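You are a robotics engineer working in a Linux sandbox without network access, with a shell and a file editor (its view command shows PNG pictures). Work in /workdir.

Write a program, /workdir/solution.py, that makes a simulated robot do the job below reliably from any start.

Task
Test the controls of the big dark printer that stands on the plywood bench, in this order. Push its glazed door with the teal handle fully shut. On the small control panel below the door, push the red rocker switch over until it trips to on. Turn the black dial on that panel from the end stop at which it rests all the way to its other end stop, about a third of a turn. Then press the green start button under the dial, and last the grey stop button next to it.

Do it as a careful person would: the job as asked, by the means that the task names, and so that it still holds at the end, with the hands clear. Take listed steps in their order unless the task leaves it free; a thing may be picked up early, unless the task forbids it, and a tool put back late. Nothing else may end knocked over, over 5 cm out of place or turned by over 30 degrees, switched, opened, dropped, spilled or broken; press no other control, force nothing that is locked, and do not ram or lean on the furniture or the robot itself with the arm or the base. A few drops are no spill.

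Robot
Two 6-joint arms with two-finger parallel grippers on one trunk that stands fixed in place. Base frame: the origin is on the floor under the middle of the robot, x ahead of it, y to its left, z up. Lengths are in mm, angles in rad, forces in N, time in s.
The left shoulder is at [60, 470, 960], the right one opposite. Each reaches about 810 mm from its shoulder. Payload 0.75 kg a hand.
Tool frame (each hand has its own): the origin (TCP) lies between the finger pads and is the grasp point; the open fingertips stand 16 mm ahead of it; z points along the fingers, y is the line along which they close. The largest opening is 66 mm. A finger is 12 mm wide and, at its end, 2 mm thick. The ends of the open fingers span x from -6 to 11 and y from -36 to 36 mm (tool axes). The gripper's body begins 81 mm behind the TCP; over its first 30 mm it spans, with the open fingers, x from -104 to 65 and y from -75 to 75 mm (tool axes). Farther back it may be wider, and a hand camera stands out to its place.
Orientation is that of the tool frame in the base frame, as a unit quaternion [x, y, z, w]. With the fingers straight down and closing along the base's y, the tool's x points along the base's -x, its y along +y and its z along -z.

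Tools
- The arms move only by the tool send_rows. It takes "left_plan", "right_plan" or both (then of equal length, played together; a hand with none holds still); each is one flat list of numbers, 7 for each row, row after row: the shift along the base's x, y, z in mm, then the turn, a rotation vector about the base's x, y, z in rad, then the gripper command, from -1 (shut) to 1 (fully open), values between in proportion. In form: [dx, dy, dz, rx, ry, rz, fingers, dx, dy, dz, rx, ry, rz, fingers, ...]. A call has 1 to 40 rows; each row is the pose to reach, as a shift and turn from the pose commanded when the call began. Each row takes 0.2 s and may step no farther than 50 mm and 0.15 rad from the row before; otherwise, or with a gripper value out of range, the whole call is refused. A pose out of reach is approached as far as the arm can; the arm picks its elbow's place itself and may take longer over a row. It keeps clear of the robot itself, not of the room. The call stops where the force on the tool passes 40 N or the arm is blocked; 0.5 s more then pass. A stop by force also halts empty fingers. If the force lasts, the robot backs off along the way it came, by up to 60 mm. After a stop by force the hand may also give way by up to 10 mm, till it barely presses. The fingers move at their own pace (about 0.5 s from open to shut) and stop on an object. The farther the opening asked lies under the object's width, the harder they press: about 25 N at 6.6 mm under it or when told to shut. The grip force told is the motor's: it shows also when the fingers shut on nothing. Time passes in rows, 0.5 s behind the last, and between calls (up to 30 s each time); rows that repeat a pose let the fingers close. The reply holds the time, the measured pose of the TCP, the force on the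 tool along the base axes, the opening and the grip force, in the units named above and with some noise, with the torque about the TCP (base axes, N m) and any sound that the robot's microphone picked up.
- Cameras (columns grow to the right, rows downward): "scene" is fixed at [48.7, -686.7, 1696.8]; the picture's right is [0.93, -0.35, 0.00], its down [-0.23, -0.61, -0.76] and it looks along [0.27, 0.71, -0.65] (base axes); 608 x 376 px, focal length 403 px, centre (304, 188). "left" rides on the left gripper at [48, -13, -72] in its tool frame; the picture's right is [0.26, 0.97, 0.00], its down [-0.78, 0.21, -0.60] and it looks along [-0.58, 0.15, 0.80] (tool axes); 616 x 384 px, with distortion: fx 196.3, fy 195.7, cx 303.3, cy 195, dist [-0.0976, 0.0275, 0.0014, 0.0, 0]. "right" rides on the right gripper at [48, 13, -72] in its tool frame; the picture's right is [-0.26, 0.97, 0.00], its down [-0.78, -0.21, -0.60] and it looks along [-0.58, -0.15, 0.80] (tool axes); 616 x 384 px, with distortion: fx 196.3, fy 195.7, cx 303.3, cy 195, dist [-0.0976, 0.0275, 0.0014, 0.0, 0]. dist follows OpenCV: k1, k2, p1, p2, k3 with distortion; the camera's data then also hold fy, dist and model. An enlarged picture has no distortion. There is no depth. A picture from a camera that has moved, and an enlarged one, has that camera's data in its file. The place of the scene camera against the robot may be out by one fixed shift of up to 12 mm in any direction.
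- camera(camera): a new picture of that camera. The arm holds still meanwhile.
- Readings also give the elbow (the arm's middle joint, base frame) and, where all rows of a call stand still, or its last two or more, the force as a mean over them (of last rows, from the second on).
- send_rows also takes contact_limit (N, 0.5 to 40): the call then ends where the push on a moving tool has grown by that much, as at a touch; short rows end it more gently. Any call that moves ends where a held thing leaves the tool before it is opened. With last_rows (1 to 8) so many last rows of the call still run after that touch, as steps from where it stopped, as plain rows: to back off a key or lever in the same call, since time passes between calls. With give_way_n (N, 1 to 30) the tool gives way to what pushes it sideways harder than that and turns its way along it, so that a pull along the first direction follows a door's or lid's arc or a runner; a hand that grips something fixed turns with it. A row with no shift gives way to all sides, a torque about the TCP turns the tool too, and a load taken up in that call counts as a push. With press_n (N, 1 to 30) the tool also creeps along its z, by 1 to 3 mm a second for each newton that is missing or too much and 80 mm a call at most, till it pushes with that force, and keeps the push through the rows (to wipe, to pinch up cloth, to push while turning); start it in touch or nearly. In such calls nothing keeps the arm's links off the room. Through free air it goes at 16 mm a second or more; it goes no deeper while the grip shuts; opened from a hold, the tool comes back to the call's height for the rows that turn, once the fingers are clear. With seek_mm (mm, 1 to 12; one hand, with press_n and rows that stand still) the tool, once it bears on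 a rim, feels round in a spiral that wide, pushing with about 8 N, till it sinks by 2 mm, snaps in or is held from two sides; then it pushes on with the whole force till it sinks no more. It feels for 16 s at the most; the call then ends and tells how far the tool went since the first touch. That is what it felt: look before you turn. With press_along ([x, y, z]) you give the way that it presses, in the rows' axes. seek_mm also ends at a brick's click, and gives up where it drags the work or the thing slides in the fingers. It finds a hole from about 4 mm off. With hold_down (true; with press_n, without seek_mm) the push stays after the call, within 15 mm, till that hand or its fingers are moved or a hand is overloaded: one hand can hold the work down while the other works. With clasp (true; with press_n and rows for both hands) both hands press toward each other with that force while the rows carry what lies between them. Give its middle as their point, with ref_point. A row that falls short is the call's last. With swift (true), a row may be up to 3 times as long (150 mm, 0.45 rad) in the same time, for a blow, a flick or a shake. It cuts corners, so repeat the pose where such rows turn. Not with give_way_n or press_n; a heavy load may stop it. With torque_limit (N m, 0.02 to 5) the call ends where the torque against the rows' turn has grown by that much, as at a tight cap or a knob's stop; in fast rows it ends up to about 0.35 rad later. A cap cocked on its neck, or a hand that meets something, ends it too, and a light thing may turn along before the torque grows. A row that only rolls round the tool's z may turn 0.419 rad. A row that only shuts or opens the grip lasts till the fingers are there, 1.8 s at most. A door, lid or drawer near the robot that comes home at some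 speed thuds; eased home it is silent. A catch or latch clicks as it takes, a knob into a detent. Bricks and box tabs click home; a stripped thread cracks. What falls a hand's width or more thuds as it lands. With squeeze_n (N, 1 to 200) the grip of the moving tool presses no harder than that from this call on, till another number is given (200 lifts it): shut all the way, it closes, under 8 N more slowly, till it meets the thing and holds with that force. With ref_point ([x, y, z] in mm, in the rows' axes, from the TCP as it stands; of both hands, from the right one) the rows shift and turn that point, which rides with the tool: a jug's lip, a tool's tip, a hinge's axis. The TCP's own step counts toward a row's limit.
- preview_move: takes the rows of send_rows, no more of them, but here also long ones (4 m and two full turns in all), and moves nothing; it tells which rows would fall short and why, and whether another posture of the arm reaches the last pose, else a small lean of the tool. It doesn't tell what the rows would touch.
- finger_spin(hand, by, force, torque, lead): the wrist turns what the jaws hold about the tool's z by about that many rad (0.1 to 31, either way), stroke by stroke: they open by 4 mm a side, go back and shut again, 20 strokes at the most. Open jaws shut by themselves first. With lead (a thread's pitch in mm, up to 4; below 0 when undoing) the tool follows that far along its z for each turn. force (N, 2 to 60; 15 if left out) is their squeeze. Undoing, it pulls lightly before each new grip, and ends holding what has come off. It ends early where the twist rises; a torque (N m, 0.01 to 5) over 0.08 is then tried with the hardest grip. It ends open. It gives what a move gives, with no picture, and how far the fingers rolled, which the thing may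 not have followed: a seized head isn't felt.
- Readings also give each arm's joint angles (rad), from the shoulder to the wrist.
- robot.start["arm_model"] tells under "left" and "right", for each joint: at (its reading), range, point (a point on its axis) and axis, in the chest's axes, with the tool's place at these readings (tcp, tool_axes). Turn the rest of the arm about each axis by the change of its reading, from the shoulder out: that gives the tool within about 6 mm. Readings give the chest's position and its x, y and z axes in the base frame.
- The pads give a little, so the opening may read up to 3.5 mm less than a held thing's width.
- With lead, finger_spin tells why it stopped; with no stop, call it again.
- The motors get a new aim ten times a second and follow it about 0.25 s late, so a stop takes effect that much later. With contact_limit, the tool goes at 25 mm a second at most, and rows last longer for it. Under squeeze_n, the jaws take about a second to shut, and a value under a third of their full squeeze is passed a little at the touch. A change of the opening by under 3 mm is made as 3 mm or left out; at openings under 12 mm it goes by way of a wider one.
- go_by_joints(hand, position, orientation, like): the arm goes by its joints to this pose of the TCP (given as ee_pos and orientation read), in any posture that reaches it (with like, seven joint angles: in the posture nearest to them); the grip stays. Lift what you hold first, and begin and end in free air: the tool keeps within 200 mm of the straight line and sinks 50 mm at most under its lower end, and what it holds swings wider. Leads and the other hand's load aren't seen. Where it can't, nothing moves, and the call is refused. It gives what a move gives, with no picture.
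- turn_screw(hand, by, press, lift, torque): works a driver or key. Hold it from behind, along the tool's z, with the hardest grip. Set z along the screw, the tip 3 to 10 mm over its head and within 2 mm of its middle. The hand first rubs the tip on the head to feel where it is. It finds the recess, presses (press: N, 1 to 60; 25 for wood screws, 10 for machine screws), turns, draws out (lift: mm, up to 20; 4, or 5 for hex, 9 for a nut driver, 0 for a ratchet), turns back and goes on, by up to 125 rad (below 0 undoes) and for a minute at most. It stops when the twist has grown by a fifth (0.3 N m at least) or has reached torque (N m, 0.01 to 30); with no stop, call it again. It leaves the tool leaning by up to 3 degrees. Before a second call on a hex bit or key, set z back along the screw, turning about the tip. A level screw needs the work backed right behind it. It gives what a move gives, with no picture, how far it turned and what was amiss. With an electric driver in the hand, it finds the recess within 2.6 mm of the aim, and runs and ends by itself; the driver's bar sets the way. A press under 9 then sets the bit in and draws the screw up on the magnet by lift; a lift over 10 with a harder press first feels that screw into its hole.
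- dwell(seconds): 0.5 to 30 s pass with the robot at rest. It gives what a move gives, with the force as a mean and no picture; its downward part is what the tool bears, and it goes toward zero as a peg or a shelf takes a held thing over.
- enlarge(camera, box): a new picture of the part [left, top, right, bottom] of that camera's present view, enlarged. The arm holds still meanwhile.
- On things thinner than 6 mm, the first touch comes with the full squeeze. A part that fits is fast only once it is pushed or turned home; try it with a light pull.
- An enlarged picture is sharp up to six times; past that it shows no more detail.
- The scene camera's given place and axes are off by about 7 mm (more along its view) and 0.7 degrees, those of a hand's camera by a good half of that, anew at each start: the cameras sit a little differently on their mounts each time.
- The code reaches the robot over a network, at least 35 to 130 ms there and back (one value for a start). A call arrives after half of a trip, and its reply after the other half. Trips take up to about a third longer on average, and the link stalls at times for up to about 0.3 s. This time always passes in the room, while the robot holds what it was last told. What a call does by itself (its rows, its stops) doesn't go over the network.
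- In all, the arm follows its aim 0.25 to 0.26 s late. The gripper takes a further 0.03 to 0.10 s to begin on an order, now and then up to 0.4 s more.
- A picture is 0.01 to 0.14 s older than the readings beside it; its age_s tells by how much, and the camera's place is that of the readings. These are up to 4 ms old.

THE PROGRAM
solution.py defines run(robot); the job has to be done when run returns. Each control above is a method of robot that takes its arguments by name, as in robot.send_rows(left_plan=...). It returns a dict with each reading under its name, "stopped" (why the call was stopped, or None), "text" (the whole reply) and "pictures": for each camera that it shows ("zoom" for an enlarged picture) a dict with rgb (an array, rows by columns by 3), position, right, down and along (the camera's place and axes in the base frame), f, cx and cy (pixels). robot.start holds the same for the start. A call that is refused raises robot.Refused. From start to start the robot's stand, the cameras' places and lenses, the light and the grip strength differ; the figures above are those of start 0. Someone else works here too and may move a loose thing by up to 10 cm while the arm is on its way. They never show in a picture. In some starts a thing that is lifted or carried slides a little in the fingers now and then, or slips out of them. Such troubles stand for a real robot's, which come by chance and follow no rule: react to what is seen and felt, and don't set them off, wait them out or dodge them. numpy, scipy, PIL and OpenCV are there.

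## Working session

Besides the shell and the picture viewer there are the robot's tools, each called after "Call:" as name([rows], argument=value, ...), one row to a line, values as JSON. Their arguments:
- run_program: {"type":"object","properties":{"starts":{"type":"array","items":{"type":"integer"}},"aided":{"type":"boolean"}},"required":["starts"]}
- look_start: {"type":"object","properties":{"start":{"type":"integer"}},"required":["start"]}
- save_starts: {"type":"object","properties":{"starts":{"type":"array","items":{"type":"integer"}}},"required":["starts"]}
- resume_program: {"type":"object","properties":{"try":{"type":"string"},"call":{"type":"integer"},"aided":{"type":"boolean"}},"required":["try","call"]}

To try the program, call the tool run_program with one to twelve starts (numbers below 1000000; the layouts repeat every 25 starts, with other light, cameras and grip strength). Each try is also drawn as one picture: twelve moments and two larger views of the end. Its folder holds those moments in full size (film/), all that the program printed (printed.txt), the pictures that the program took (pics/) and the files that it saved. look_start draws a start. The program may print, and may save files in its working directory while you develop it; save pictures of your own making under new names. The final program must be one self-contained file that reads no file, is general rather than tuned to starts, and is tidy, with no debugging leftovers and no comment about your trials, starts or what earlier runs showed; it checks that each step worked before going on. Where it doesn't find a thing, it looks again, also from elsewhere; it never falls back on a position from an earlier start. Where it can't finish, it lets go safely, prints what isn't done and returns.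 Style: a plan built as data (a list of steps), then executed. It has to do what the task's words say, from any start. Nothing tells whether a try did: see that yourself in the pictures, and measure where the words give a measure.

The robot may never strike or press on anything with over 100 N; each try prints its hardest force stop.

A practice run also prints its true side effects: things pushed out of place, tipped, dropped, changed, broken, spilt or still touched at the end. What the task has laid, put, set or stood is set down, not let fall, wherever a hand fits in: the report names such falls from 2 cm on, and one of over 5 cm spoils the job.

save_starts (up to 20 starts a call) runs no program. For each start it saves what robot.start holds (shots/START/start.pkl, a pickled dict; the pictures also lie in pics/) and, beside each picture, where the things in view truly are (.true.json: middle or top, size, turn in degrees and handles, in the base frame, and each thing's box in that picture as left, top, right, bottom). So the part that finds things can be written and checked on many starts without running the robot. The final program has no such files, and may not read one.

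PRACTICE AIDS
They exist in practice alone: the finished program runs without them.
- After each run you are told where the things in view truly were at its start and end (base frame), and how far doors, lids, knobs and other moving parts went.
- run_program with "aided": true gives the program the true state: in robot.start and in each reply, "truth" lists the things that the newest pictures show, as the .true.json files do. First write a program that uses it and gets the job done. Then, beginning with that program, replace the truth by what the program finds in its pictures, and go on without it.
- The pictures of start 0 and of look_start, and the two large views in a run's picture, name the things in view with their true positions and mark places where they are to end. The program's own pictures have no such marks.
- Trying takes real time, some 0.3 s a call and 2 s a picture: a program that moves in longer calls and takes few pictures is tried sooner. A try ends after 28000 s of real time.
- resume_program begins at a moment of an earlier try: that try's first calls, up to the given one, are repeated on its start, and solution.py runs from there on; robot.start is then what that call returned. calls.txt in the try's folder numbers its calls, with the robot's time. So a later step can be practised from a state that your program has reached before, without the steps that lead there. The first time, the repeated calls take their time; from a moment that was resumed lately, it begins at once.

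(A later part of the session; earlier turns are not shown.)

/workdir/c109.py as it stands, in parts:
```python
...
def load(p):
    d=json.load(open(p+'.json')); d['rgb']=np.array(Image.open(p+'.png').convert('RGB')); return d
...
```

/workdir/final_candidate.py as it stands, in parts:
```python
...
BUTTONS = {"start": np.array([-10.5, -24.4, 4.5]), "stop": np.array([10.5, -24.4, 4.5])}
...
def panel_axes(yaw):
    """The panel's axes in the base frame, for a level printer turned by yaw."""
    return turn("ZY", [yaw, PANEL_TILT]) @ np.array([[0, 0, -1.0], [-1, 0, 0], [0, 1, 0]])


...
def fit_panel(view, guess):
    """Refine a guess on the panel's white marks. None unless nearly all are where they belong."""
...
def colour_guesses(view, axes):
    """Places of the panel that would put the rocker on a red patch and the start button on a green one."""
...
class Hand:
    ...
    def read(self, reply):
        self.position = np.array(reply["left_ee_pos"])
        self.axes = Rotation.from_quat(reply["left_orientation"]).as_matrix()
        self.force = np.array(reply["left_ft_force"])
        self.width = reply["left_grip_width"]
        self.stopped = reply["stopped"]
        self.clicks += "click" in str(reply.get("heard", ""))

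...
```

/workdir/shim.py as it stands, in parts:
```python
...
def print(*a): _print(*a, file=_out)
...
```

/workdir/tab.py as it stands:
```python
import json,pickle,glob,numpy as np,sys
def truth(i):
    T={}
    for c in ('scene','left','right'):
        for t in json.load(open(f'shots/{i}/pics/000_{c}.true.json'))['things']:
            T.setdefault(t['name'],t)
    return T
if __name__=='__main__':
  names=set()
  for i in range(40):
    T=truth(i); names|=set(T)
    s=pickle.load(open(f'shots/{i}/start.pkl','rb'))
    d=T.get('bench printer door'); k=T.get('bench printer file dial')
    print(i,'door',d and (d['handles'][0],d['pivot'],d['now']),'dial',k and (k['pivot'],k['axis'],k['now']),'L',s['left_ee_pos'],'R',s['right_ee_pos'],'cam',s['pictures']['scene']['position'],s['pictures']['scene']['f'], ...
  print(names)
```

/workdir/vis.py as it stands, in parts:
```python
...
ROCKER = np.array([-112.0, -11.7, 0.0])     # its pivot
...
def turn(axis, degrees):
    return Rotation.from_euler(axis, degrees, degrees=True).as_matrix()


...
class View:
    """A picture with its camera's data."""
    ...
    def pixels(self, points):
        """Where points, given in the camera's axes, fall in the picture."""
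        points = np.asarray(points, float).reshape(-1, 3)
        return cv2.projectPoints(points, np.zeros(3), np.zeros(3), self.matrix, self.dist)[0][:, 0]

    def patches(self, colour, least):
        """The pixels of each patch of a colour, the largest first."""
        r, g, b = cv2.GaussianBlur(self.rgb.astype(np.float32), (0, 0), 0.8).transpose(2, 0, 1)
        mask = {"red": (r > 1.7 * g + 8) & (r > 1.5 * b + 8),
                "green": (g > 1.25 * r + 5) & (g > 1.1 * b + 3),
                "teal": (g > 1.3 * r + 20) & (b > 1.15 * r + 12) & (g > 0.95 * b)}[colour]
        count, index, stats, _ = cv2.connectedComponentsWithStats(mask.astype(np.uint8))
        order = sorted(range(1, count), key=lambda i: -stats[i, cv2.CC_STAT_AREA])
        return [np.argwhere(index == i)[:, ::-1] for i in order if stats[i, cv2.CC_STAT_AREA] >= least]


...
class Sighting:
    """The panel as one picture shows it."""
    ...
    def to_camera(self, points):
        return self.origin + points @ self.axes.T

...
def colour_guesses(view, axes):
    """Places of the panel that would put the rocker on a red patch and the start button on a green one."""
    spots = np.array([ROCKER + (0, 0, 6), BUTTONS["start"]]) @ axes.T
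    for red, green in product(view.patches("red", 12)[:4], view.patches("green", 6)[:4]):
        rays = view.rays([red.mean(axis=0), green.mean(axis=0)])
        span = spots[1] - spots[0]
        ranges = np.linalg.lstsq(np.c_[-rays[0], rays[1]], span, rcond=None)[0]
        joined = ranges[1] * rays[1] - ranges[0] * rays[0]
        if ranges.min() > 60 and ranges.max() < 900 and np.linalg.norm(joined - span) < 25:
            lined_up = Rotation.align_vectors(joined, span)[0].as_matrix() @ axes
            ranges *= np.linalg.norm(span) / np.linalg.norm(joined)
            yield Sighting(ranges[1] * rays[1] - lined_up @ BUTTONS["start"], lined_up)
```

Call:
resume_program(try="018_start111", call=67, aided=true)

```text
start 111: the program ran to its end; ended at 88 s after 0 calls; force stops 0; side effects: printer5 power is still touched; picture: runs/020_start111/film.png
truly, at the start (base frame, mm): bench printer door middle [439.0, 208.0, 1142.0], turned to 25.0 degrees (shut 0.0, open 120.0); bench printer power switch middle [503.0, 166.0, 832.0], turned to -12.0 degrees (shut -12.0, open 12.0); bench printer file dial middle [501.0, 54.0, 846.0], turned to -60.0 degrees (shut -60.0, open 60.0); bench printer start button middle [502.0, 64.0, 820.0], slid to -0.0 (shut 0.0, open 2.0); bench printer stop button middle [502.0, 43.0, 820.0], slid to -0.0 (shut 0.0, open 2.0); lower left cabinet door middle [490.0, -518.0, 1094.0], turned to 0.0 degrees (shut 0.0, open 112.0); printer two door middle [540.0, -491.0, 1095.0], turned to 0.0 degrees (shut 0.0, open 88.0); printer two print head middle [685.0, -581.0, 1240.0], slid to 0.0 (shut -216.0, open 26.0)
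truly, at the end (base frame, mm): bench printer door middle [530.0, 189.0, 1142.0], turned to -0.0 degrees (shut 0.0, open 120.0); bench printer power switch middle [503.0, 166.0, 833.0], turned to -0.6 degrees (shut -12.0, open 12.0); bench printer file dial middle [501.0, 54.0, 846.0], turned to -60.0 degrees (shut -60.0, open 60.0); bench printer start button middle [502.0, 64.0, 820.0], slid to -0.0 (shut 0.0, open 2.0); bench printer stop button middle [502.0, 43.0, 820.0], slid to -0.0 (shut 0.0, open 2.0); memory stick middle [523.0, 4.0, 851.0], turned 90.0 degrees; lower left cabinet door middle [490.0, -518.0, 1094.0], turned to 0.0 degrees (shut 0.0, open 112.0); printer two door middle [540.0, -491.0, 1095.0], turned to 0.0 degrees (shut 0.0, open 88.0); bench printer heated bed middle [758.0, 204.0, 1002.0], slid to -0.0 (shut -114.0, open 223.0); large print sheet middle [751.0, 205.0, 1021.0], turned -90.0 degrees; printer two print head middle [685.0, -581.0, 1240.0], slid to 0.0 (shut -216.0, open 26.0)
truly, parts that move: bench printer door turns from 0 (shut) to 120 (open) degrees: 25 at the start, 0 to 25 on the way, -0 at the end; bench printer power switch turns from -12 (shut) to 12 (open) degrees: -12 at the start, -12 to -0.6 on the way, -0.6 at the end; bench printer file dial turns from -60 (shut) to 60 (open) degrees: -60 at the start, -60 to -60 on the way, -60 at the end; bench printer start button slides from 0 (shut) to 2 (open) mm: -0 at the start, -0 to -0 on the way, -0 at the end; bench printer stop button slides from 0 (shut) to 2 (open) mm: -0 at the start, -0 to -0 on the way, -0 at the end; lower left cabinet door turns from 0 (shut) to 112 (open) degrees: 0 at the start, 0 to 0 on the way, 0 at the end; printer two door turns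 from 0 (shut) to 88 (open) degrees: 0 at the start, 0 to 0 on the way, 0 at the end; printer two print head slides from -216 (shut) to 26 (open) mm: 0 at the start, 0 to 0 on the way, 0 at the end
{'stopped': None, 'time': 87.8, 'left_ee_pos': [483.4, 164.9, 842.8], 'left_orientation': [0.798, 0.029, 0.601, 0.018], 'left_ft_force': [-17.0, 13.0, 9.6], 'left_torque': [0.03, -0.33, 0.21], 'left_grip_width': 0.0, 'left_grip_force': 24.9, 'left_joint angles': [0.923, 0.674, 0.0, 1.943, -2.007, 1.016, -0.428], 'left_elbow': [201.0, 283.8, 1156.9]}
[('bench printer power switch', -0.6)]
```

Call:
resume_program(try="018_start111", call=68, aided=true)

```text
start 111: the program ran to its end; ended at 89 s after 0 calls; force stops 0; side effects: printer5 power is still touched; picture: runs/021_start111/film.png
truly, at the start (base frame, mm): bench printer door middle [439.0, 208.0, 1142.0], turned to 25.0 degrees (shut 0.0, open 120.0); bench printer power switch middle [503.0, 166.0, 832.0], turned to -12.0 degrees (shut -12.0, open 12.0); bench printer file dial middle [501.0, 54.0, 846.0], turned to -60.0 degrees (shut -60.0, open 60.0); bench printer start button middle [502.0, 64.0, 820.0], slid to -0.0 (shut 0.0, open 2.0); bench printer stop button middle [502.0, 43.0, 820.0], slid to -0.0 (shut 0.0, open 2.0); lower left cabinet door middle [490.0, -518.0, 1094.0], turned to 0.0 degrees (shut 0.0, open 112.0); printer two door middle [540.0, -491.0, 1095.0], turned to 0.0 degrees (shut 0.0, open 88.0); printer two print head middle [685.0, -581.0, 1240.0], slid to 0.0 (shut -216.0, open 26.0)
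truly, at the end (base frame, mm): bench printer door middle [530.0, 189.0, 1142.0], turned to -0.0 degrees (shut 0.0, open 120.0); bench printer power switch middle [503.0, 166.0, 833.0], turned to -0.5 degrees (shut -12.0, open 12.0); bench printer file dial middle [501.0, 54.0, 846.0], turned to -60.0 degrees (shut -60.0, open 60.0); bench printer start button middle [502.0, 64.0, 820.0], slid to -0.0 (shut 0.0, open 2.0); bench printer stop button middle [502.0, 43.0, 820.0], slid to -0.0 (shut 0.0, open 2.0); memory stick middle [523.0, 4.0, 851.0], turned 90.0 degrees; lower left cabinet door middle [490.0, -518.0, 1094.0], turned to 0.0 degrees (shut 0.0, open 112.0); printer two door middle [540.0, -491.0, 1095.0], turned to 0.0 degrees (shut 0.0, open 88.0); bench printer heated bed middle [758.0, 204.0, 1002.0], slid to -0.0 (shut -114.0, open 223.0); large print sheet middle [751.0, 205.0, 1021.0], turned -90.0 degrees; printer two print head middle [685.0, -581.0, 1240.0], slid to 0.0 (shut -216.0, open 26.0); smoked side pane middle [700.0, -185.0, 921.0], turned -90.0 degrees; black spare panel middle [697.0, -195.0, 901.0], turned -90.0 degrees; black spare panel middle [700.0, -203.0, 902.0], turned -90.0 degrees
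truly, parts that move: bench printer door turns from 0 (shut) to 120 (open) degrees: 25 at the start, -0 to 25 on the way, -0 at the end; bench printer power switch turns from -12 (shut) to 12 (open) degrees: -12 at the start, -12 to -0.5 on the way, -0.5 at the end; bench printer file dial turns from -60 (shut) to 60 (open) degrees: -60 at the start, -60 to -60 on the way, -60 at the end; bench printer start button slides from 0 (shut) to 2 (open) mm: -0 at the start, -0 to -0 on the way, -0 at the end; bench printer stop button slides from 0 (shut) to 2 (open) mm: -0 at the start, -0 to -0 on the way, -0 at the end; lower left cabinet door turns from 0 (shut) to 112 (open) degrees: 0 at the start, 0 to 0 on the way, 0 at the end; printer two door turns from 0 (shut) to 88 (open) degrees: 0 at the start, 0 to 0 on the way, 0 at the end; printer two print head slides from -216 (shut) to 26 (open) mm: 0 at the start, 0 to 0 on the way, 0 at the end
{'stopped': None, 'time': 89.0, 'left_ee_pos': [483.6, 164.9, 842.7], 'left_orientation': [0.798, 0.029, 0.601, 0.018], 'left_ft_force': [-18.3, 11.7, 11.5], 'left_torque': [0.06, 0.01, 0.05], 'left_grip_width': 0.0, 'left_grip_force': 24.9, 'left_joint angles': [0.923, 0.674, 0.0, 1.943, -2.007, 1.016, -0.428], 'left_elbow': [201.0, 283.8, 1156.9]}
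[('bench printer power switch', -0.5)]
```

Call:
resume_program(try="018_start111", call=71, aided=true)

```text
start 111: the program ran to its end; ended at 92 s after 0 calls; force stops 1, the hardest at 58 N; side effects: printer5 power is still touched; picture: runs/022_start111/film.png
truly, at the start (base frame, mm): bench printer door middle [439.0, 208.0, 1142.0], turned to 25.0 degrees (shut 0.0, open 120.0); bench printer power switch middle [503.0, 166.0, 832.0], turned to -12.0 degrees (shut -12.0, open 12.0); bench printer file dial middle [501.0, 54.0, 846.0], turned to -60.0 degrees (shut -60.0, open 60.0); bench printer start button middle [502.0, 64.0, 820.0], slid to -0.0 (shut 0.0, open 2.0); bench printer stop button middle [502.0, 43.0, 820.0], slid to -0.0 (shut 0.0, open 2.0); lower left cabinet door middle [490.0, -518.0, 1094.0], turned to 0.0 degrees (shut 0.0, open 112.0); printer two door middle [540.0, -491.0, 1095.0], turned to 0.0 degrees (shut 0.0, open 88.0); printer two print head middle [685.0, -581.0, 1240.0], slid to 0.0 (shut -216.0, open 26.0)
truly, at the end (base frame, mm): bench printer door middle [530.0, 189.0, 1142.0], turned to -0.0 degrees (shut 0.0, open 120.0); bench printer power switch middle [504.0, 166.0, 834.0], turned to 12.0 degrees (shut -12.0, open 12.0); bench printer file dial middle [501.0, 54.0, 846.0], turned to -60.0 degrees (shut -60.0, open 60.0); bench printer start button middle [502.0, 64.0, 820.0], slid to -0.0 (shut 0.0, open 2.0); bench printer stop button middle [502.0, 43.0, 820.0], slid to -0.0 (shut 0.0, open 2.0); memory stick middle [523.0, 4.0, 851.0], turned 90.0 degrees; lower left cabinet door middle [490.0, -518.0, 1094.0], turned to 0.0 degrees (shut 0.0, open 112.0); printer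 two door middle [540.0, -491.0, 1095.0], turned to 0.0 degrees (shut 0.0, open 88.0); bench printer heated bed middle [758.0, 204.0, 1002.0], slid to -0.0 (shut -114.0, open 223.0); large print sheet middle [751.0, 205.0, 1021.0], turned -90.0 degrees; printer two print head middle [685.0, -581.0, 1240.0], slid to 0.0 (shut -216.0, open 26.0); smoked side pane middle [700.0, -185.0, 921.0], turned -90.0 degrees; black spare panel middle [697.0, -195.0, 901.0], turned -90.0 degrees; black spare panel middle [700.0, -203.0, 902.0], turned -90.0 degrees
truly, parts that move: bench printer door turns from 0 (shut) to 120 (open) degrees: 25 at the start, -0 to 25 on the way, -0 at the end; bench printer power switch turns from -12 (shut) to 12 (open) degrees: -12 at the start, -12 to 12 on the way, 12 at the end; bench printer file dial turns from -60 (shut) to 60 (open) degrees: -60 at the start, -60 to -60 on the way, -60 at the end; bench printer start button slides from 0 (shut) to 2 (open) mm: -0 at the start, -0 to -0 on the way, -0 at the end; bench printer stop button slides from 0 (shut) to 2 (open) mm: -0 at the start, -0 to -0 on the way, -0 at the end; lower left cabinet door turns from 0 (shut) to 112 (open) degrees: 0 at the start, 0 to 0 on the way, 0 at the end; printer two door turns from 0 (shut) to 88 (open) degrees: 0 at the start, 0 to 0 on the way, 0 at the end; printer two print head slides from -216 (shut) to 26 (open) mm: 0 at the start, 0 to 0 on the way, 0 at the end
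{'stopped': 'stopped in row 2 (left hand): the force on the tool passed its limit at 58 N (the readings are from after the stop); the commanded pose is now the measured one', 'time': 92.0, 'left_ee_pos': [484.7, 165.0, 843.8], 'left_orientation': [0.797, 0.027, 0.603, 0.013], 'left_ft_force': [-5.9, 0.7, 3.7], 'left_torque': [0.12, -0.19, 0.08], 'left_grip_width': 0.0, 'left_grip_force': 0.1, 'left_joint angles': [0.923, 0.675, 0.0, 1.936, -1.998, 1.023, -0.445], 'left_elbow': [201.0, 282.8, 1156.9], 'heard': 'click'}
[('bench printer power switch', 12.0)]
```

```bash
cd /workdir && python - <<'E'
from tab import truth
print(truth(0)['bench printer power switch'])
import pickle, numpy as np, cv2
from PIL import Image
DBG={}
exec(open('vis.py').read())
log=pickle.load(open('runs/019_start111/log.pkl','rb'))
ims=[]
for e in log:
    if e[4] is None or e[0] not in (51,76): continue
    o,a,r,d,*_=e[4]; s=Sighting(o,a,r,d); v=View(e[2]['zoom'])
    x,y=np.meshgrid(np.arange(-20,20,0.08),np.arange(24,-24,-0.08))
    pts=ROCKER+np.dstack([x,y,np.full_like(x,7.6)])@turn('x',-r).T
    w=v.pixels(s.to_camera(pts)).reshape(*x.shape,2).astype(np.float32)
    im=cv2.remap(v.rgb,w,None,cv2.INTER_CUBIC)
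    im=(255*(im/255.)**0.6).astype(np.uint8).copy()
    for k in range(-20,21,5):
        yy=int((24-k)/0.08); cv2.line(im,(0,yy),(40,yy),(255,255,0),1); cv2.putText(im,str(k),(44,yy+4),0,0.45,(255,255,0))
    ims.append(im)
Image.fromarray(np.hstack(ims)).save('v/rocker.png')
E
```

```text
Traceback (most recent call last):
  File "<stdin>", line 2, in <module>
KeyError: 'bench printer power switch'
```

View /workdir/v/rocker.png

```text
The path /workdir/v/rocker.png does not exist. Please provide a valid path.
```

```bash
cd /workdir && python - <<'E'
from tab import truth
print([truth(i)['bench printer power switch'] for i in range(8) if 'bench printer power switch' in truth(i)][0])
import pickle, numpy as np, cv2
from PIL import Image
DBG={}
exec(open('vis.py').read())
log=pickle.load(open('runs/019_start111/log.pkl','rb'))
ims=[]
for e in log:
    if e[4] is None or e[0] not in (51,76): continue
    o,a,r,d,*_=e[4]; s=Sighting(o,a,r,d); v=View(e[2]['zoom'])
    x,y=np.meshgrid(np.arange(-20,20,0.08),np.arange(24,-24,-0.08))
    pts=ROCKER+np.dstack([x,y,np.full_like(x,7.6)])@turn('x',-r).T
    w=v.pixels(s.to_camera(pts)).reshape(*x.shape,2).astype(np.float32)
    im=cv2.remap(v.rgb,w,None,cv2.INTER_CUBIC)
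    im=(255*(im/255.)**0.6).astype(np.uint8).copy()
    for k in range(-20,21,5):
        yy=int((24-k)/0.08); cv2.line(im,(0,yy),(40,yy),(255,255,0),1); cv2.putText(im,str(k),(44,yy+4),0,0.45,(255,255,0))
    ims.append(im)
Image.fromarray(np.hstack(ims)).save('v/rocker.png')
E
```

```text
{'name': 'bench printer power switch', 'centre': [453.0, 166.0, 832.0], 'handles': [[450.0, 166.0, 833.0]], 'moves': 'turns', 'axis': [0.0, 1.0, 0.0], 'pivot': [457.0, 166.0, 832.0], 'now': -12.0, 'shut_open': [-12.0, 12.0]}
```

View /workdir/v/rocker.png

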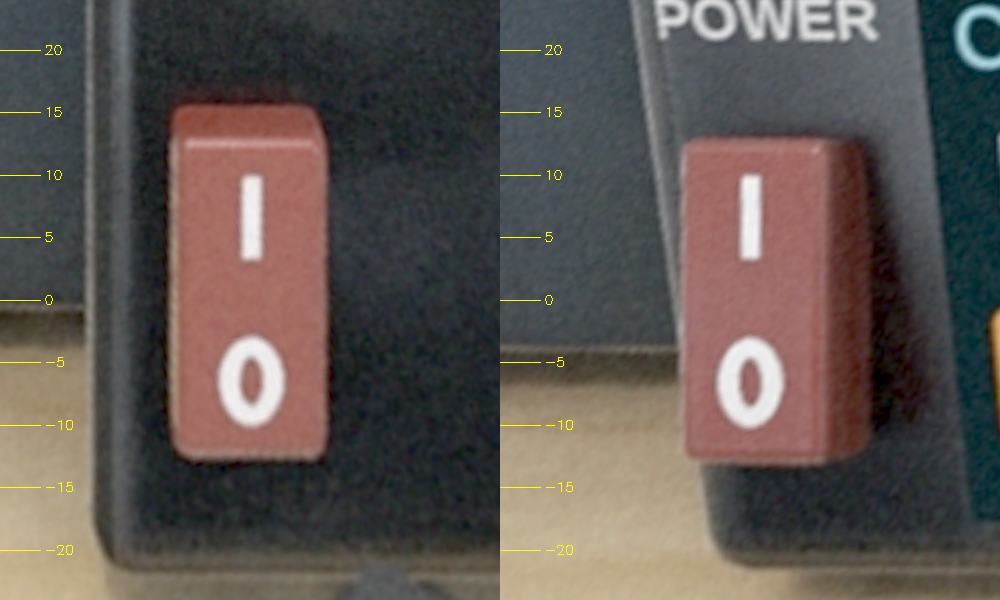

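```bash
cd /workdir && cat > colours.py <<'E'
import json, glob, sys, os, numpy as np, cv2, pickle
from PIL import Image
import final_candidate as S
np.set_printoptions(precision=0, suppress=True, linewidth=200)
def load(p):
    d=json.load(open(p+'.json')); d['rgb']=np.array(Image.open(p+'.png').convert('RGB')); return d
out=[]
seen=set()
for d in sorted(glob.glob('runs/01[4-8]_start*')):
    st=d.split('start')[1]
    if st in seen: continue
    seen.add(st)
    zs=sorted(p[:-5] for p in glob.glob(d+'/pics/*_zoom.json'))
    V=[S.View(load(z)) for z in zs]
    for i,v in enumerate(V[:-1]):
        n=V[i+1]
        if v.matrix[0,0]<300 and np.allclose(v.position,n.position,atol=0.5) and n.matrix[0,0]>600:
            for g in S.colour_guesses(n,n.axes.T@S.panel_axes(0)):
                g.rocker=-12; s=S.fit_panel(n,g)
                if s:
                    b=cv2.GaussianBlur(v.rgb.astype(np.float32),(0,0),0.8)
                    px=v.pixels(s.to_camera(np.array([S.ROCKER+(0,0,7.6),S.BUTTONS['start'],(-60,22,0)])))
                    c=[b[int(round(y)),int(round(x))] for x,y in px]
                    print(st,zs[i][-8:],px[:2].ravel(),'red',c[0],'green',c[1],'panel',c[2],'r/g %.2f  g/r %.2f g/b %.2f'%(c[0][0]/c[0][1],c[1][1]/c[1][0],c[1][1]/c[1][2]))
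                    out.append((zs[i],px[:2])); break
            else: print(st,'no fit')
out+=[('runs/018_start109/pics/010_zoom',np.array([(224.5,190),(288,203)])),('runs/018_start109/pics/012_zoom',np.array([(159,186),(231,196)])),('runs/018_start109/pics/015_zoom',np.array([(302,203),(359,217)]))]
pickle.dump(out,open('wide.pkl','wb'))
E
python colours.py
```

```text
0 010_zoom [233. 161. 299. 177.] red [81. 42. 37.] green [36. 62. 44.] panel [19. 18. 18.] r/g 1.94  g/r 1.74 g/b 1.43
1 010_zoom [263. 187. 325. 203.] red [141.  77.  68.] green [ 64. 108.  78.] panel [36. 35. 34.] r/g 1.82  g/r 1.68 g/b 1.39
2 010_zoom [329. 158. 381. 181.] red [79. 38. 32.] green [34. 60. 43.] panel [20. 22. 23.] r/g 2.06  g/r 1.78 g/b 1.39
12 017_zoom [342. 177. 400. 195.] red [91. 48. 42.] green [43. 73. 53.] panel [24. 24. 23.] r/g 1.92  g/r 1.71 g/b 1.38
19 010_zoom [319. 207. 378. 223.] red [130.  77.  70.] green [61. 99. 75.] panel [28. 30. 30.] r/g 1.70  g/r 1.62 g/b 1.33
22 010_zoom [304. 146. 356. 165.] red [88. 46. 40.] green [48. 78. 59.] panel [25. 28. 30.] r/g 1.92  g/r 1.61 g/b 1.31
23 010_zoom [306. 151. 359. 171.] red [88. 39. 34.] green [43. 72. 54.] panel [23. 24. 26.] r/g 2.25  g/r 1.68 g/b 1.34
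27 010_zoom [326. 159. 378. 181.] red [94. 46. 41.] green [47. 77. 58.] panel [25. 27. 29.] r/g 2.04  g/r 1.65 g/b 1.33
35 010_zoom [282. 189. 345. 206.] red [112.  59.  52.] green [50. 87. 62.] panel [26. 27. 26.] r/g 1.91  g/r 1.74 g/b 1.41
14 010_zoom [285. 161. 346. 180.] red [86. 44. 39.] green [38. 69. 49.] panel [22. 24. 25.] r/g 1.97  g/r 1.82 g/b 1.39
16 010_zoom [255. 180. 311. 198.] red [109.  68.  63.] green [48. 78. 57.] panel [27. 28. 28.] r/g 1.61  g/r 1.64 g/b 1.36
20 010_zoom [312. 209. 369. 225.] red [115.  60.  53.] green [56. 90. 66.] panel [26. 27. 28.] r/g 1.92  g/r 1.61 g/b 1.36
37 012_zoom [260. 156. 326. 174.] red [106.  59.  52.] green [44. 79. 55.] panel [27. 28. 28.] r/g 1.81  g/r 1.82 g/b 1.43
48 010_zoom [301. 154. 354. 174.] red [99. 49. 44.] green [46. 77. 57.] panel [30. 32. 32.] r/g 2.01  g/r 1.68 g/b 1.35
9 010_zoom [235. 193. 297. 207.] red [133.  82.  76.] green [57. 98. 72.] panel [40. 41. 40.] r/g 1.63  g/r 1.71 g/b 1.36
100 015_zoom [318. 171. 374. 190.] red [115.  68.  62.] green [49. 84. 61.] panel [26. 27. 28.] r/g 1.70  g/r 1.70 g/b 1.37
101 012_zoom [271. 188. 335. 205.] red [117.  58.  50.] green [54. 93. 66.] panel [29. 28. 28.] r/g 2.01  g/r 1.72 g/b 1.41
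102 010_zoom [328. 158. 380. 181.] red [87. 39. 32.] green [42. 74. 57.] panel [26. 28. 30.] r/g 2.23  g/r 1.73 g/b 1.29
103 015_zoom [327. 173. 380. 198.] red [94. 49. 43.] green [46. 84. 61.] panel [23. 25. 26.] r/g 1.93  g/r 1.83 g/b 1.38
104 010_zoom [267. 206. 329. 219.] red [94. 47. 42.] green [40. 72. 53.] panel [21. 22. 23.] r/g 2.01  g/r 1.77 g/b 1.36
105 012_zoom [332. 162. 390. 178.] red [94. 41. 33.] green [47. 77. 57.] panel [25. 25. 26.] r/g 2.29  g/r 1.62 g/b 1.34
107 010_zoom [293. 189. 354. 210.] red [112.  52.  43.] green [53. 93. 65.] panel [29. 30. 28.] r/g 2.14  g/r 1.76 g/b 1.43
108 010_zoom [317. 174. 372. 195.] red [100.  44.  35.] green [48. 76. 56.] panel [25. 25. 24.] r/g 2.26  g/r 1.60 g/b 1.36
110 010_zoom [277. 187. 339. 205.] red [124.  73.  67.] green [55. 96. 71.] panel [26. 28. 29.] r/g 1.71  g/r 1.74 g/b 1.36
111 013_zoom [290. 178. 349. 193.] red [100.  60.  57.] green [45. 76. 56.] panel [21. 25. 25.] r/g 1.65  g/r 1.70 g/b 1.36
```

```bash
cd /workdir && python - <<'E'
s=open('vis.py').read()
def rep(a,b):
    global s
    assert s.count(a)==1,a
    s=s.replace(a,b)
rep('''"red": (r > 1.7 * g + 8) & (r > 1.5 * b + 8),
                "green": (g > 1.25 * r + 5) & (g > 1.1 * b + 3),''','''"red": (r > 1.25 * g + 5) & (r > 1.2 * b + 5) & (r - g > 2 * (g - b)),
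                "green": (g > 1.15 * r + 4) & (g > 1.08 * b + 2),''')
rep('view.patches("red", 12)[:4], view.patches("green", 6)[:4]','view.patches("red", 12)[:8], view.patches("green", 6)[:8]')
open('vis.py','w').write(s)
E
cat > coltest.py <<'E'
import json, pickle, numpy as np, cv2, sys
from PIL import Image
DBG={}
exec(open(sys.argv[1]).read())
def load(p):
    d=json.load(open(p+'.json')); d['rgb']=np.array(Image.open(p+'.png').convert('RGB')); return d
W=pickle.load(open('wide.pkl','rb'))
P={'plain':lambda x:x,'warm':lambda x:x*(1.12,1,0.88),'cool':lambda x:x*(0.88,1,1.12),'greenish':lambda x:x*(0.94,1.06,0.94),'magenta':lambda x:x*(1.06,0.94,1.06),'dark':lambda x:x*0.55,'bright':lambda x:255*(x/255)**0.7,'veil':lambda x:0.85*x+35,'dull':lambda x:0.7*x+0.3*x.mean(2,keepdims=True)}
for name,f in P.items():
    res=[]
    for z,px in W:
        d=load(z); d['rgb']=np.clip(f(d['rgb'].astype(float)),0,255).astype(np.uint8); v=View(d)
        k=None; G=list(colour_guesses(v,v.axes.T@panel_axes(0)))
        for i,g in enumerate(G):
            q=v.pixels(g.to_camera(np.array([ROCKER+(0,0,7.6),BUTTONS['start']])))
            if np.abs(q-px).max()<5: k=i; break
        res.append('X' if k is None else str(k))
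    print('%-9s'%name,' '.join(res))
E
python coltest.py vis_014.py; echo; python coltest.py vis.py
```

```text
plain     1 0 0 0 0 0 0 0 0 0 0 0 1 0 X X 0 0 0 0 0 0 0 X 1 X X X
warm      0 0 0 0 0 0 0 0 0 0 0 0 0 0 0 0 0 0 0 0 0 0 0 0 0 X X X
cool      X X 0 X 0 X 0 X X X X 0 X 0 X X X 0 X X 0 X 0 X X X X X
greenish  X X 0 0 0 X 0 X X X X 0 X 0 X X X 0 X X 0 X 0 X X X X X
magenta   0 0 0 0 0 0 0 0 0 0 0 0 0 0 0 0 0 X 0 0 0 0 0 0 0 X X X
dark      X 0 0 0 0 X 0 0 0 X X 0 X 0 X X 0 0 X X 0 0 0 X X X X X
bright    X X 0 X X X 0 X X X X X X 0 X X X 0 X X 0 X 0 X X X X X
veil      X X X X X X X X X X X X X X X X X X X X X X X X X X X X
dull      X X X X X X X X X X X X X X X X X X X X X X 0 X X X X X

plain     0 0 0 0 0 0 0 0 0 0 0 0 0 0 0 0 0 0 0 0 0 0 0 0 0 0 0 0
warm      0 0 0 0 0 0 0 0 0 0 0 0 0 0 0 0 0 0 0 0 0 0 0 0 0 0 0 0
cool      0 0 0 0 0 0 0 0 0 0 0 0 0 0 0 0 0 0 0 0 0 0 0 0 0 0 0 0
greenish  0 0 0 4 0 2 0 0 1 1 0 1 3 2 0 0 0 1 X 1 0 1 0 1 2 X X X
magenta   X 2 2 2 3 0 1 1 1 1 X X 1 2 1 1 1 3 X X 1 4 3 1 3 X X 2
dark      0 0 0 0 0 0 0 0 0 0 0 0 0 0 0 0 0 0 0 0 0 0 0 0 0 0 0 0
bright    0 0 0 0 0 0 0 0 0 0 0 0 0 0 0 0 0 0 0 0 0 0 0 0 0 0 0 0
veil      0 0 0 0 0 0 0 0 0 0 0 0 0 0 0 0 0 0 0 0 0 0 0 0 0 0 0 0
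dull      0 0 0 0 0 0 0 0 0 0 0 0 0 0 0 0 0 0 0 0 0 0 0 0 0 0 0 0
```

```bash
cd /workdir && python - <<'E'
s=open('vis.py').read()
a='''        r, g, b = cv2.GaussianBlur(self.rgb.astype(np.float32), (0, 0), 0.8).transpose(2, 0, 1)
'''
b='''        rgb = cv2.GaussianBlur(self.rgb.astype(np.float32), (0, 0), 0.8) + 1
        cast = np.median(rgb / rgb.mean(axis=2, keepdims=True), axis=(0, 1))
        r, g, b = (rgb / np.clip(cast, 0.92, 1.08)).transpose(2, 0, 1)
'''
assert a in s
open('vis_wb.py','w').write(s.replace(a,b))
E
python coltest.py vis_wb.py
cat > coltest2.py <<'E'
# close and far enlargements: is the true place among the colour guesses, and does the fit take from it?
import glob, pickle, numpy as np, sys
DBG={}
exec(open(sys.argv[1]).read())
bad=0;n=0;ranks=[]
for f in sorted(glob.glob('runs/01[456]*/log.pkl')):
    for e in pickle.load(open(f,'rb'))[:12]:
        if e[4] is None or e[0]>80: continue
        o,a,r,d,*_=e[4]; v=View(e[2]['zoom'])
        tilt=Rotation.from_rotvec([3,-3,2],degrees=True).as_matrix()
        k=None
        for i,g in enumerate(colour_guesses(v,tilt@a)):
            g.rocker=12*np.sign(r); s=fit_panel(v,g)
            if s and np.linalg.norm(s.origin-o)<0.02*o[2]: k=i; break
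        n+=1; ranks.append('X' if k is None else str(k))
        if k is None: print(f,e[0])
print(n,''.join(ranks))
E
python coltest2.py vis_014.py; python coltest2.py vis.py; python coltest2.py vis_wb.py
```

```text
plain     0 0 0 0 0 0 0 0 0 0 0 0 0 0 0 0 0 0 0 0 0 0 0 0 0 0 0 0
warm      0 0 0 0 0 0 0 0 0 0 0 0 0 0 0 0 0 0 0 0 0 0 0 0 0 0 0 0
cool      0 0 0 0 0 0 0 0 0 0 0 0 0 0 0 0 0 0 0 0 0 0 0 0 0 0 0 0
greenish  0 0 0 0 0 0 0 0 0 0 0 0 0 0 0 0 0 0 0 0 0 0 0 0 0 0 0 0
magenta   0 0 0 0 0 0 0 0 0 0 0 0 0 0 0 0 0 0 0 0 0 0 0 0 0 0 0 0
dark      0 0 0 0 0 0 0 0 0 0 0 0 0 0 0 0 0 0 0 0 0 0 0 0 0 0 0 0
bright    0 0 0 0 0 0 0 0 0 0 0 0 0 0 0 0 0 0 0 0 0 0 0 0 0 0 0 0
veil      0 0 0 0 0 0 0 0 0 0 0 0 0 0 0 0 0 0 0 0 0 0 0 0 0 0 0 0
dull      0 0 0 0 0 0 0 0 0 0 0 0 0 0 0 0 0 0 0 0 0 0 0 0 0 0 0 0
68 00000000000000000000000000000000000000000000000000000000000000000000
68 00000000000000000000000000000000000000000000000000000000000000000000
68 00000000000000000000000000000000000000000000000000000000000000000000
```

```bash
cd /workdir && cp vis_wb.py vis.py && cat > tealtest.py <<'E'
import json, glob, numpy as np, cv2, sys
from PIL import Image
DBG={}
exec(open('vis.py').read())
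def load(p):
    d=json.load(open(p+'.json')); d['rgb']=np.array(Image.open(p+'.png').convert('RGB')); return d
P={'plain':lambda x:x,'warm':lambda x:x*(1.12,1,0.88),'cool':lambda x:x*(0.88,1,1.12),'greenish':lambda x:x*(0.94,1.06,0.94),'magenta':lambda x:x*(1.06,0.94,1.06),'dark':lambda x:x*0.55,'bright':lambda x:255*(x/255)**0.7,'veil':lambda x:0.85*x+35,'dull':lambda x:0.7*x+0.3*x.mean(2,keepdims=True)}
seen=set()
for d in sorted(glob.glob('runs/01[4-8]_start*')):
    st=d.split('start')[1]
    if st in seen: continue
    seen.add(st)
    zs=sorted(p[:-5] for p in glob.glob(d+'/pics/*_zoom.json'))
    J=[json.load(open(z+'.json')) for z in zs]
    floor=sum(j['along'][2]<-0.93 for j in J)
    door=[z for z,j in zip(zs,J) if j['position'][2]>1150 and j['along'][2]>-0.7]
    row=[]
    for name,f in P.items():
        if not door: break
        p=load(door[0]); p['rgb']=np.clip(f(p['rgb'].astype(float)),0,255).astype(np.uint8); v=View(p)
        ps=v.patches('teal',150)
        rays=v.rays(ps[0])@v.axes.T; rays/=np.linalg.norm(rays[:,:2],axis=1,keepdims=True)
        lo,hi=np.percentile(rays[:,2],(0.3,99.7)); row.append(round(122/(hi-lo)))
    print(st,'floor views',floor,'door views',len(door),row)
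E
python tealtest.py
```

```text
0 floor views 2 door views 1 [258, 259, 257, 258, 258, 261, 261, 261, 262]
1 floor views 2 door views 1 [230, 230, 230, 230, 230, 232, 232, 232, 233]
2 floor views 2 door views 1 [270, 271, 272, 270, 270, 274, 273, 274, 275]
12 floor views 3 door views 1 [262, 263, 262, 262, 262, 265, 265, 265, 266]
19 floor views 2 door views 1 [198, 198, 197, 198, 198, 199, 199, 199, 199]
22 floor views 2 door views 1 [315, 315, 314, 315, 315, 319, 320, 320, 322]
23 floor views 2 door views 1 [297, 297, 296, 297, 297, 299, 299, 299, 302]
27 floor views 2 door views 1 [273, 275, 277, 274, 273, 278, 277, 278, 279]
35 floor views 2 door views 1 [214, 214, 213, 214, 214, 216, 215, 215, 216]
14 floor views 2 door views 1 [248, 248, 247, 248, 248, 250, 251, 250, 251]
16 floor views 2 door views 1 [270, 271, 269, 270, 270, 272, 273, 273, 277]
20 floor views 2 door views 1 [206, 206, 205, 206, 206, 207, 207, 207, 208]
37 floor views 3 door views 1 [246, 247, 246, 246, 246, 248, 248, 248, 249]
48 floor views 2 door views 1 [296, 297, 295, 296, 296, 300, 299, 299, 302]
9 floor views 2 door views 1 [260, 261, 260, 260, 260, 264, 263, 263, 265]
100 floor views 2 door views 1 [270, 272, 269, 270, 270, 274, 272, 273, 276]
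101 floor views 3 door views 1 [223, 224, 223, 223, 223, 225, 225, 225, 226]
102 floor views 2 door views 1 [276, 277, 279, 276, 276, 280, 279, 280, 281]
103 floor views 2 door views 1 [251, 251, 251, 251, 251, 254, 253, 253, 254]
104 floor views 2 door views 1 [224, 224, 223, 224, 224, 226, 226, 226, 227]
105 floor views 3 door views 1 [262, 263, 260, 262, 262, 264, 263, 264, 264]
107 floor views 2 door views 1 [205, 205, 205, 205, 205, 206, 205, 206, 207]
108 floor views 2 door views 1 [244, 246, 244, 244, 244, 247, 247, 247, 247]
109 floor views 2 door views 0 []
110 floor views 2 door views 1 [210, 211, 209, 210, 210, 211, 211, 211, 212]
111 floor views 3 door views 1 [260, 261, 260, 260, 260, 264, 263, 264, 265]
```

```bash
cd /workdir && cat vis.py
```

```text
from dataclasses import dataclass
from itertools import product

import cv2
import numpy as np
from scipy.optimize import least_squares
from scipy.spatial.transform import Rotation

# The control panel. Its frame: origin on its face under the middle of the dial,
# axes to the right, up the face and out of it. Lengths in mm, angles in degrees.
PANEL_TILT = 16.0
PANEL_CORNERS = np.array(list(product((-128.0, 26.0), (-42.0, 26.0), (0.0,))))
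LABELS = np.array([      # middle (right, up), width and height of the printed words
    (-112.5, 11.7, 18.5, 3.6),   # POWER
    (-14.8, 12.2, 13.0, 3.6),    # GEAR
    (0.0, 16.8, 14.0, 2.6),      # HEAT
    (15.1, 12.2, 10.5, 3.2),     # KNOB
    (-9.2, -33.5, 16.0, 3.0),    # START
    (10.6, -33.5, 15.0, 3.0)])   # STOP
ROCKER = np.array([-112.0, -11.7, 0.0])     # its pivot
ROCKER_MARKS = np.array([                   # I and O: up and out from the pivot, width, height
    (6.7, 7.6, 2.0, 6.5),
    (-6.6, 7.6, 5.0, 6.5)])
ROCKER_THROW = 12.0
DIAL_HEIGHT, DIAL_RADIUS, DIAL_THROW, POINTER_RADIUS = 18.0, 10.5, 60.0, 5.5
BUTTONS = {"start": np.array([-10.5, -24.4, 4.5]), "stop": np.array([10.5, -24.4, 4.5])}


def unit(v):
    return v / np.linalg.norm(v, axis=-1, keepdims=True)


def turn(axis, degrees):
    return Rotation.from_euler(axis, degrees, degrees=True).as_matrix()


def panel_axes(yaw):
    """The panel's axes in the base frame, for a level printer turned by yaw."""
    return turn("ZY", [yaw, PANEL_TILT]) @ np.array([[0, 0, -1.0], [-1, 0, 0], [0, 1, 0]])


class View:
    """A picture with its camera's data."""

    def __init__(self, picture):
        self.rgb = np.asarray(picture["rgb"])
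        self.position = np.asarray(picture["position"], float)
        axes = np.column_stack([picture[k] for k in ("right", "down", "along")])
        self.axes = Rotation.from_matrix(axes).as_matrix()
        self.matrix = np.array([[picture["f"], 0, picture["cx"] - 0.5],
                                [0, picture.get("fy", picture["f"]), picture["cy"] - 0.5],
                                [0, 0, 1]])
        self.dist = np.asarray(picture.get("dist", np.zeros(5)), float)

    def rays(self, pixels):
        """Unit directions through these pixels, in the camera's axes."""
        pixels = np.asarray(pixels, float).reshape(-1, 1, 2)
        flat = cv2.undistortPoints(pixels, self.matrix, self.dist)[:, 0]
        return unit(np.c_[flat, np.ones(len(flat))])

    def pixels(self, points):
        """Where points, given in the camera's axes, fall in the picture."""
        points = np.asarray(points, float).reshape(-1, 3)
        return cv2.projectPoints(points, np.zeros(3), np.zeros(3), self.matrix, self.dist)[0][:, 0]

    def patches(self, colour, least):
        """The pixels of each patch of a colour, the largest first."""
        rgb = cv2.GaussianBlur(self.rgb.astype(np.float32), (0, 0), 0.8) + 1
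        cast = np.median(rgb / rgb.mean(axis=2, keepdims=True), axis=(0, 1))
        r, g, b = (rgb / np.clip(cast, 0.92, 1.08)).transpose(2, 0, 1)
        mask = {"red": (r > 1.25 * g + 5) & (r > 1.2 * b + 5) & (r - g > 2 * (g - b)),
                "green": (g > 1.15 * r + 4) & (g > 1.08 * b + 2),
                "teal": (g > 1.3 * r + 20) & (b > 1.15 * r + 12) & (g > 0.95 * b)}[colour]
        count, index, stats, _ = cv2.connectedComponentsWithStats(mask.astype(np.uint8))
        order = sorted(range(1, count), key=lambda i: -stats[i, cv2.CC_STAT_AREA])
        return [np.argwhere(index == i)[:, ::-1] for i in order if stats[i, cv2.CC_STAT_AREA] >= least]


@dataclass
class Sighting:
    """The panel as one picture shows it."""
    origin: np.ndarray      # in the camera's axes
    axes: np.ndarray        # in the camera's axes
    rocker: float = 0.0     # positive is on
    dial: float = 0.0       # clockwise from the top

    def to_camera(self, points):
        return self.origin + points @ self.axes.T

    def marks(self):
        """The middles of the white marks on the panel: words, rocker marks, pointer."""
        words = np.c_[LABELS[:, :2], np.zeros(len(LABELS))]
        rocker = ROCKER + np.c_[np.zeros(2), ROCKER_MARKS[:, :2]] @ turn("x", -self.rocker).T
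        pointer = turn("z", -self.dial) @ [0, POINTER_RADIUS, DIAL_HEIGHT]
        return np.vstack([words, rocker, pointer])


def white_strokes(view, seen, centre, reach):
    """Thin white strokes on the plane through centre, flattened; also each cell's place."""
    cell = 0.25
    right, up = np.meshgrid(*(np.arange(-r - 3, r + 3 + cell, cell) for r in reach))
    offsets = np.dstack([right, up, np.zeros_like(up)])
    where = view.pixels(seen.to_camera(centre + offsets)).reshape(*up.shape, 2).astype(np.float32)
    flat = cv2.remap(view.rgb.min(axis=2).astype(np.float32), where, None, cv2.INTER_LINEAR)
    flat = cv2.GaussianBlur(flat, (0, 0), 0.8)
    return cv2.morphologyEx(flat, cv2.MORPH_TOPHAT, np.ones((13, 13))), offsets


def weigh(strokes, window):
    """Weights that pick the mark out of a window, or None where it holds no mark."""
    peak = np.percentile(strokes[window], 98)
    return np.clip(strokes - 0.3 * peak, 0, None) * window if peak > 18 else None


def find_mark(view, seen, centre, size, slack):
    """The middle of the white mark of this size within slack of centre, or None."""
    strokes, offsets = white_strokes(view, seen, centre, size / 2 + slack)
    fit = cv2.blur(strokes, tuple(int(4 * s) | 1 for s in size))
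    fit[np.any(np.abs(offsets[..., :2]) > slack, axis=2)] = -1
    best = offsets[np.unravel_index(fit.argmax(), fit.shape)]
    weights = weigh(strokes, np.all(np.abs(offsets - best)[..., :2] <= size / 2 + 0.7, axis=2))
    return None if weights is None else centre + np.average(offsets, axis=(0, 1), weights=weights)


def find_pointer(view, seen):
    """The middle and the angle of the dial's white pointer, or (None, None)."""
    centre = np.array([0, 0, DIAL_HEIGHT])
    strokes, offsets = white_strokes(view, seen, centre, (DIAL_RADIUS, DIAL_RADIUS))
    fit = cv2.GaussianBlur(strokes, (0, 0), 5) * (np.linalg.norm(offsets, axis=2) < DIAL_RADIUS - 2)
    best = np.unravel_index(fit.argmax(), fit.shape)
    weights = weigh(strokes, np.linalg.norm(offsets - offsets[best], axis=2) < 7)
    if weights is None or weights[best] == 0:
        return None, None
    index = cv2.connectedComponents((weights > 0).astype(np.uint8))[1]
    bar = index == index[best]
    if bar.sum() < 20:
        return None, None
    middle = np.average(offsets[bar], axis=0, weights=weights[bar])
    along = np.linalg.eigh(np.cov(offsets[bar].T, aweights=weights[bar]))[1][:, -1]
    along *= np.sign(along @ middle)
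    return centre + middle, np.degrees(np.arctan2(along[0], along[1]))


def fit_panel(view, guess):
    """Refine a guess on the panel's white marks. None unless nearly all are where they belong."""
    sizes = np.vstack([LABELS[:, 2:], ROCKER_MARKS[:, 2:]])
    seen = guess
    for slack in (4.0, 2.5, 1.5):
        found = [find_mark(view, seen, centre, size, slack) for centre, size in zip(seen.marks(), sizes)]
        pointer, dial = find_pointer(view, seen)
        found.append(pointer)
        used = np.array([point is not None for point in found])
        if used.sum() < len(used) - 2:
            return None
        rays = unit(seen.to_camera(np.array([point for point in found if point is not None])))

        def varied(x):
            axes = Rotation.from_rotvec(x[3:6], degrees=True).as_matrix() @ guess.axes
            return Sighting(x[:3], axes, x[6], dial or 0.0)

        def misses(x):
            points = varied(x).to_camera(varied(x).marks()[used])
            return np.cross(points, rays)

        start = np.r_[seen.origin, Rotation.from_matrix(seen.axes @ guess.axes.T).as_rotvec(degrees=True), seen.rocker]
        x = least_squares(lambda x: np.r_[misses(x).ravel(), 0.03 * x[3:6], 0.002 * x[6]], start,
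                          loss="cauchy", f_scale=slack / 5).x
        seen = varied(x)
    good = np.zeros(len(used), bool)
    good[used] = np.linalg.norm(misses(x), axis=1) < 0.8
    DBG.update(miss=np.linalg.norm(misses(x), axis=1), used=used, rays=rays, good=good)
    return seen if good.sum() >= len(good) - 2 and good[-3] and good[-1] else None


def colour_guesses(view, axes):
    """Places of the panel that would put the rocker on a red patch and the start button on a green one."""
    spots = np.array([ROCKER + (0, 0, 6), BUTTONS["start"]]) @ axes.T
    for red, green in product(view.patches("red", 12)[:8], view.patches("green", 6)[:8]):
        rays = view.rays([red.mean(axis=0), green.mean(axis=0)])
        span = spots[1] - spots[0]
        ranges = np.linalg.lstsq(np.c_[-rays[0], rays[1]], span, rcond=None)[0]
        joined = ranges[1] * rays[1] - ranges[0] * rays[0]
        if ranges.min() > 60 and ranges.max() < 900 and np.linalg.norm(joined - span) < 25:
            lined_up = Rotation.align_vectors(joined, span)[0].as_matrix() @ axes
            ranges *= np.linalg.norm(span) / np.linalg.norm(joined)
            yield Sighting(ranges[1] * rays[1] - lined_up @ BUTTONS["start"], lined_up)
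```

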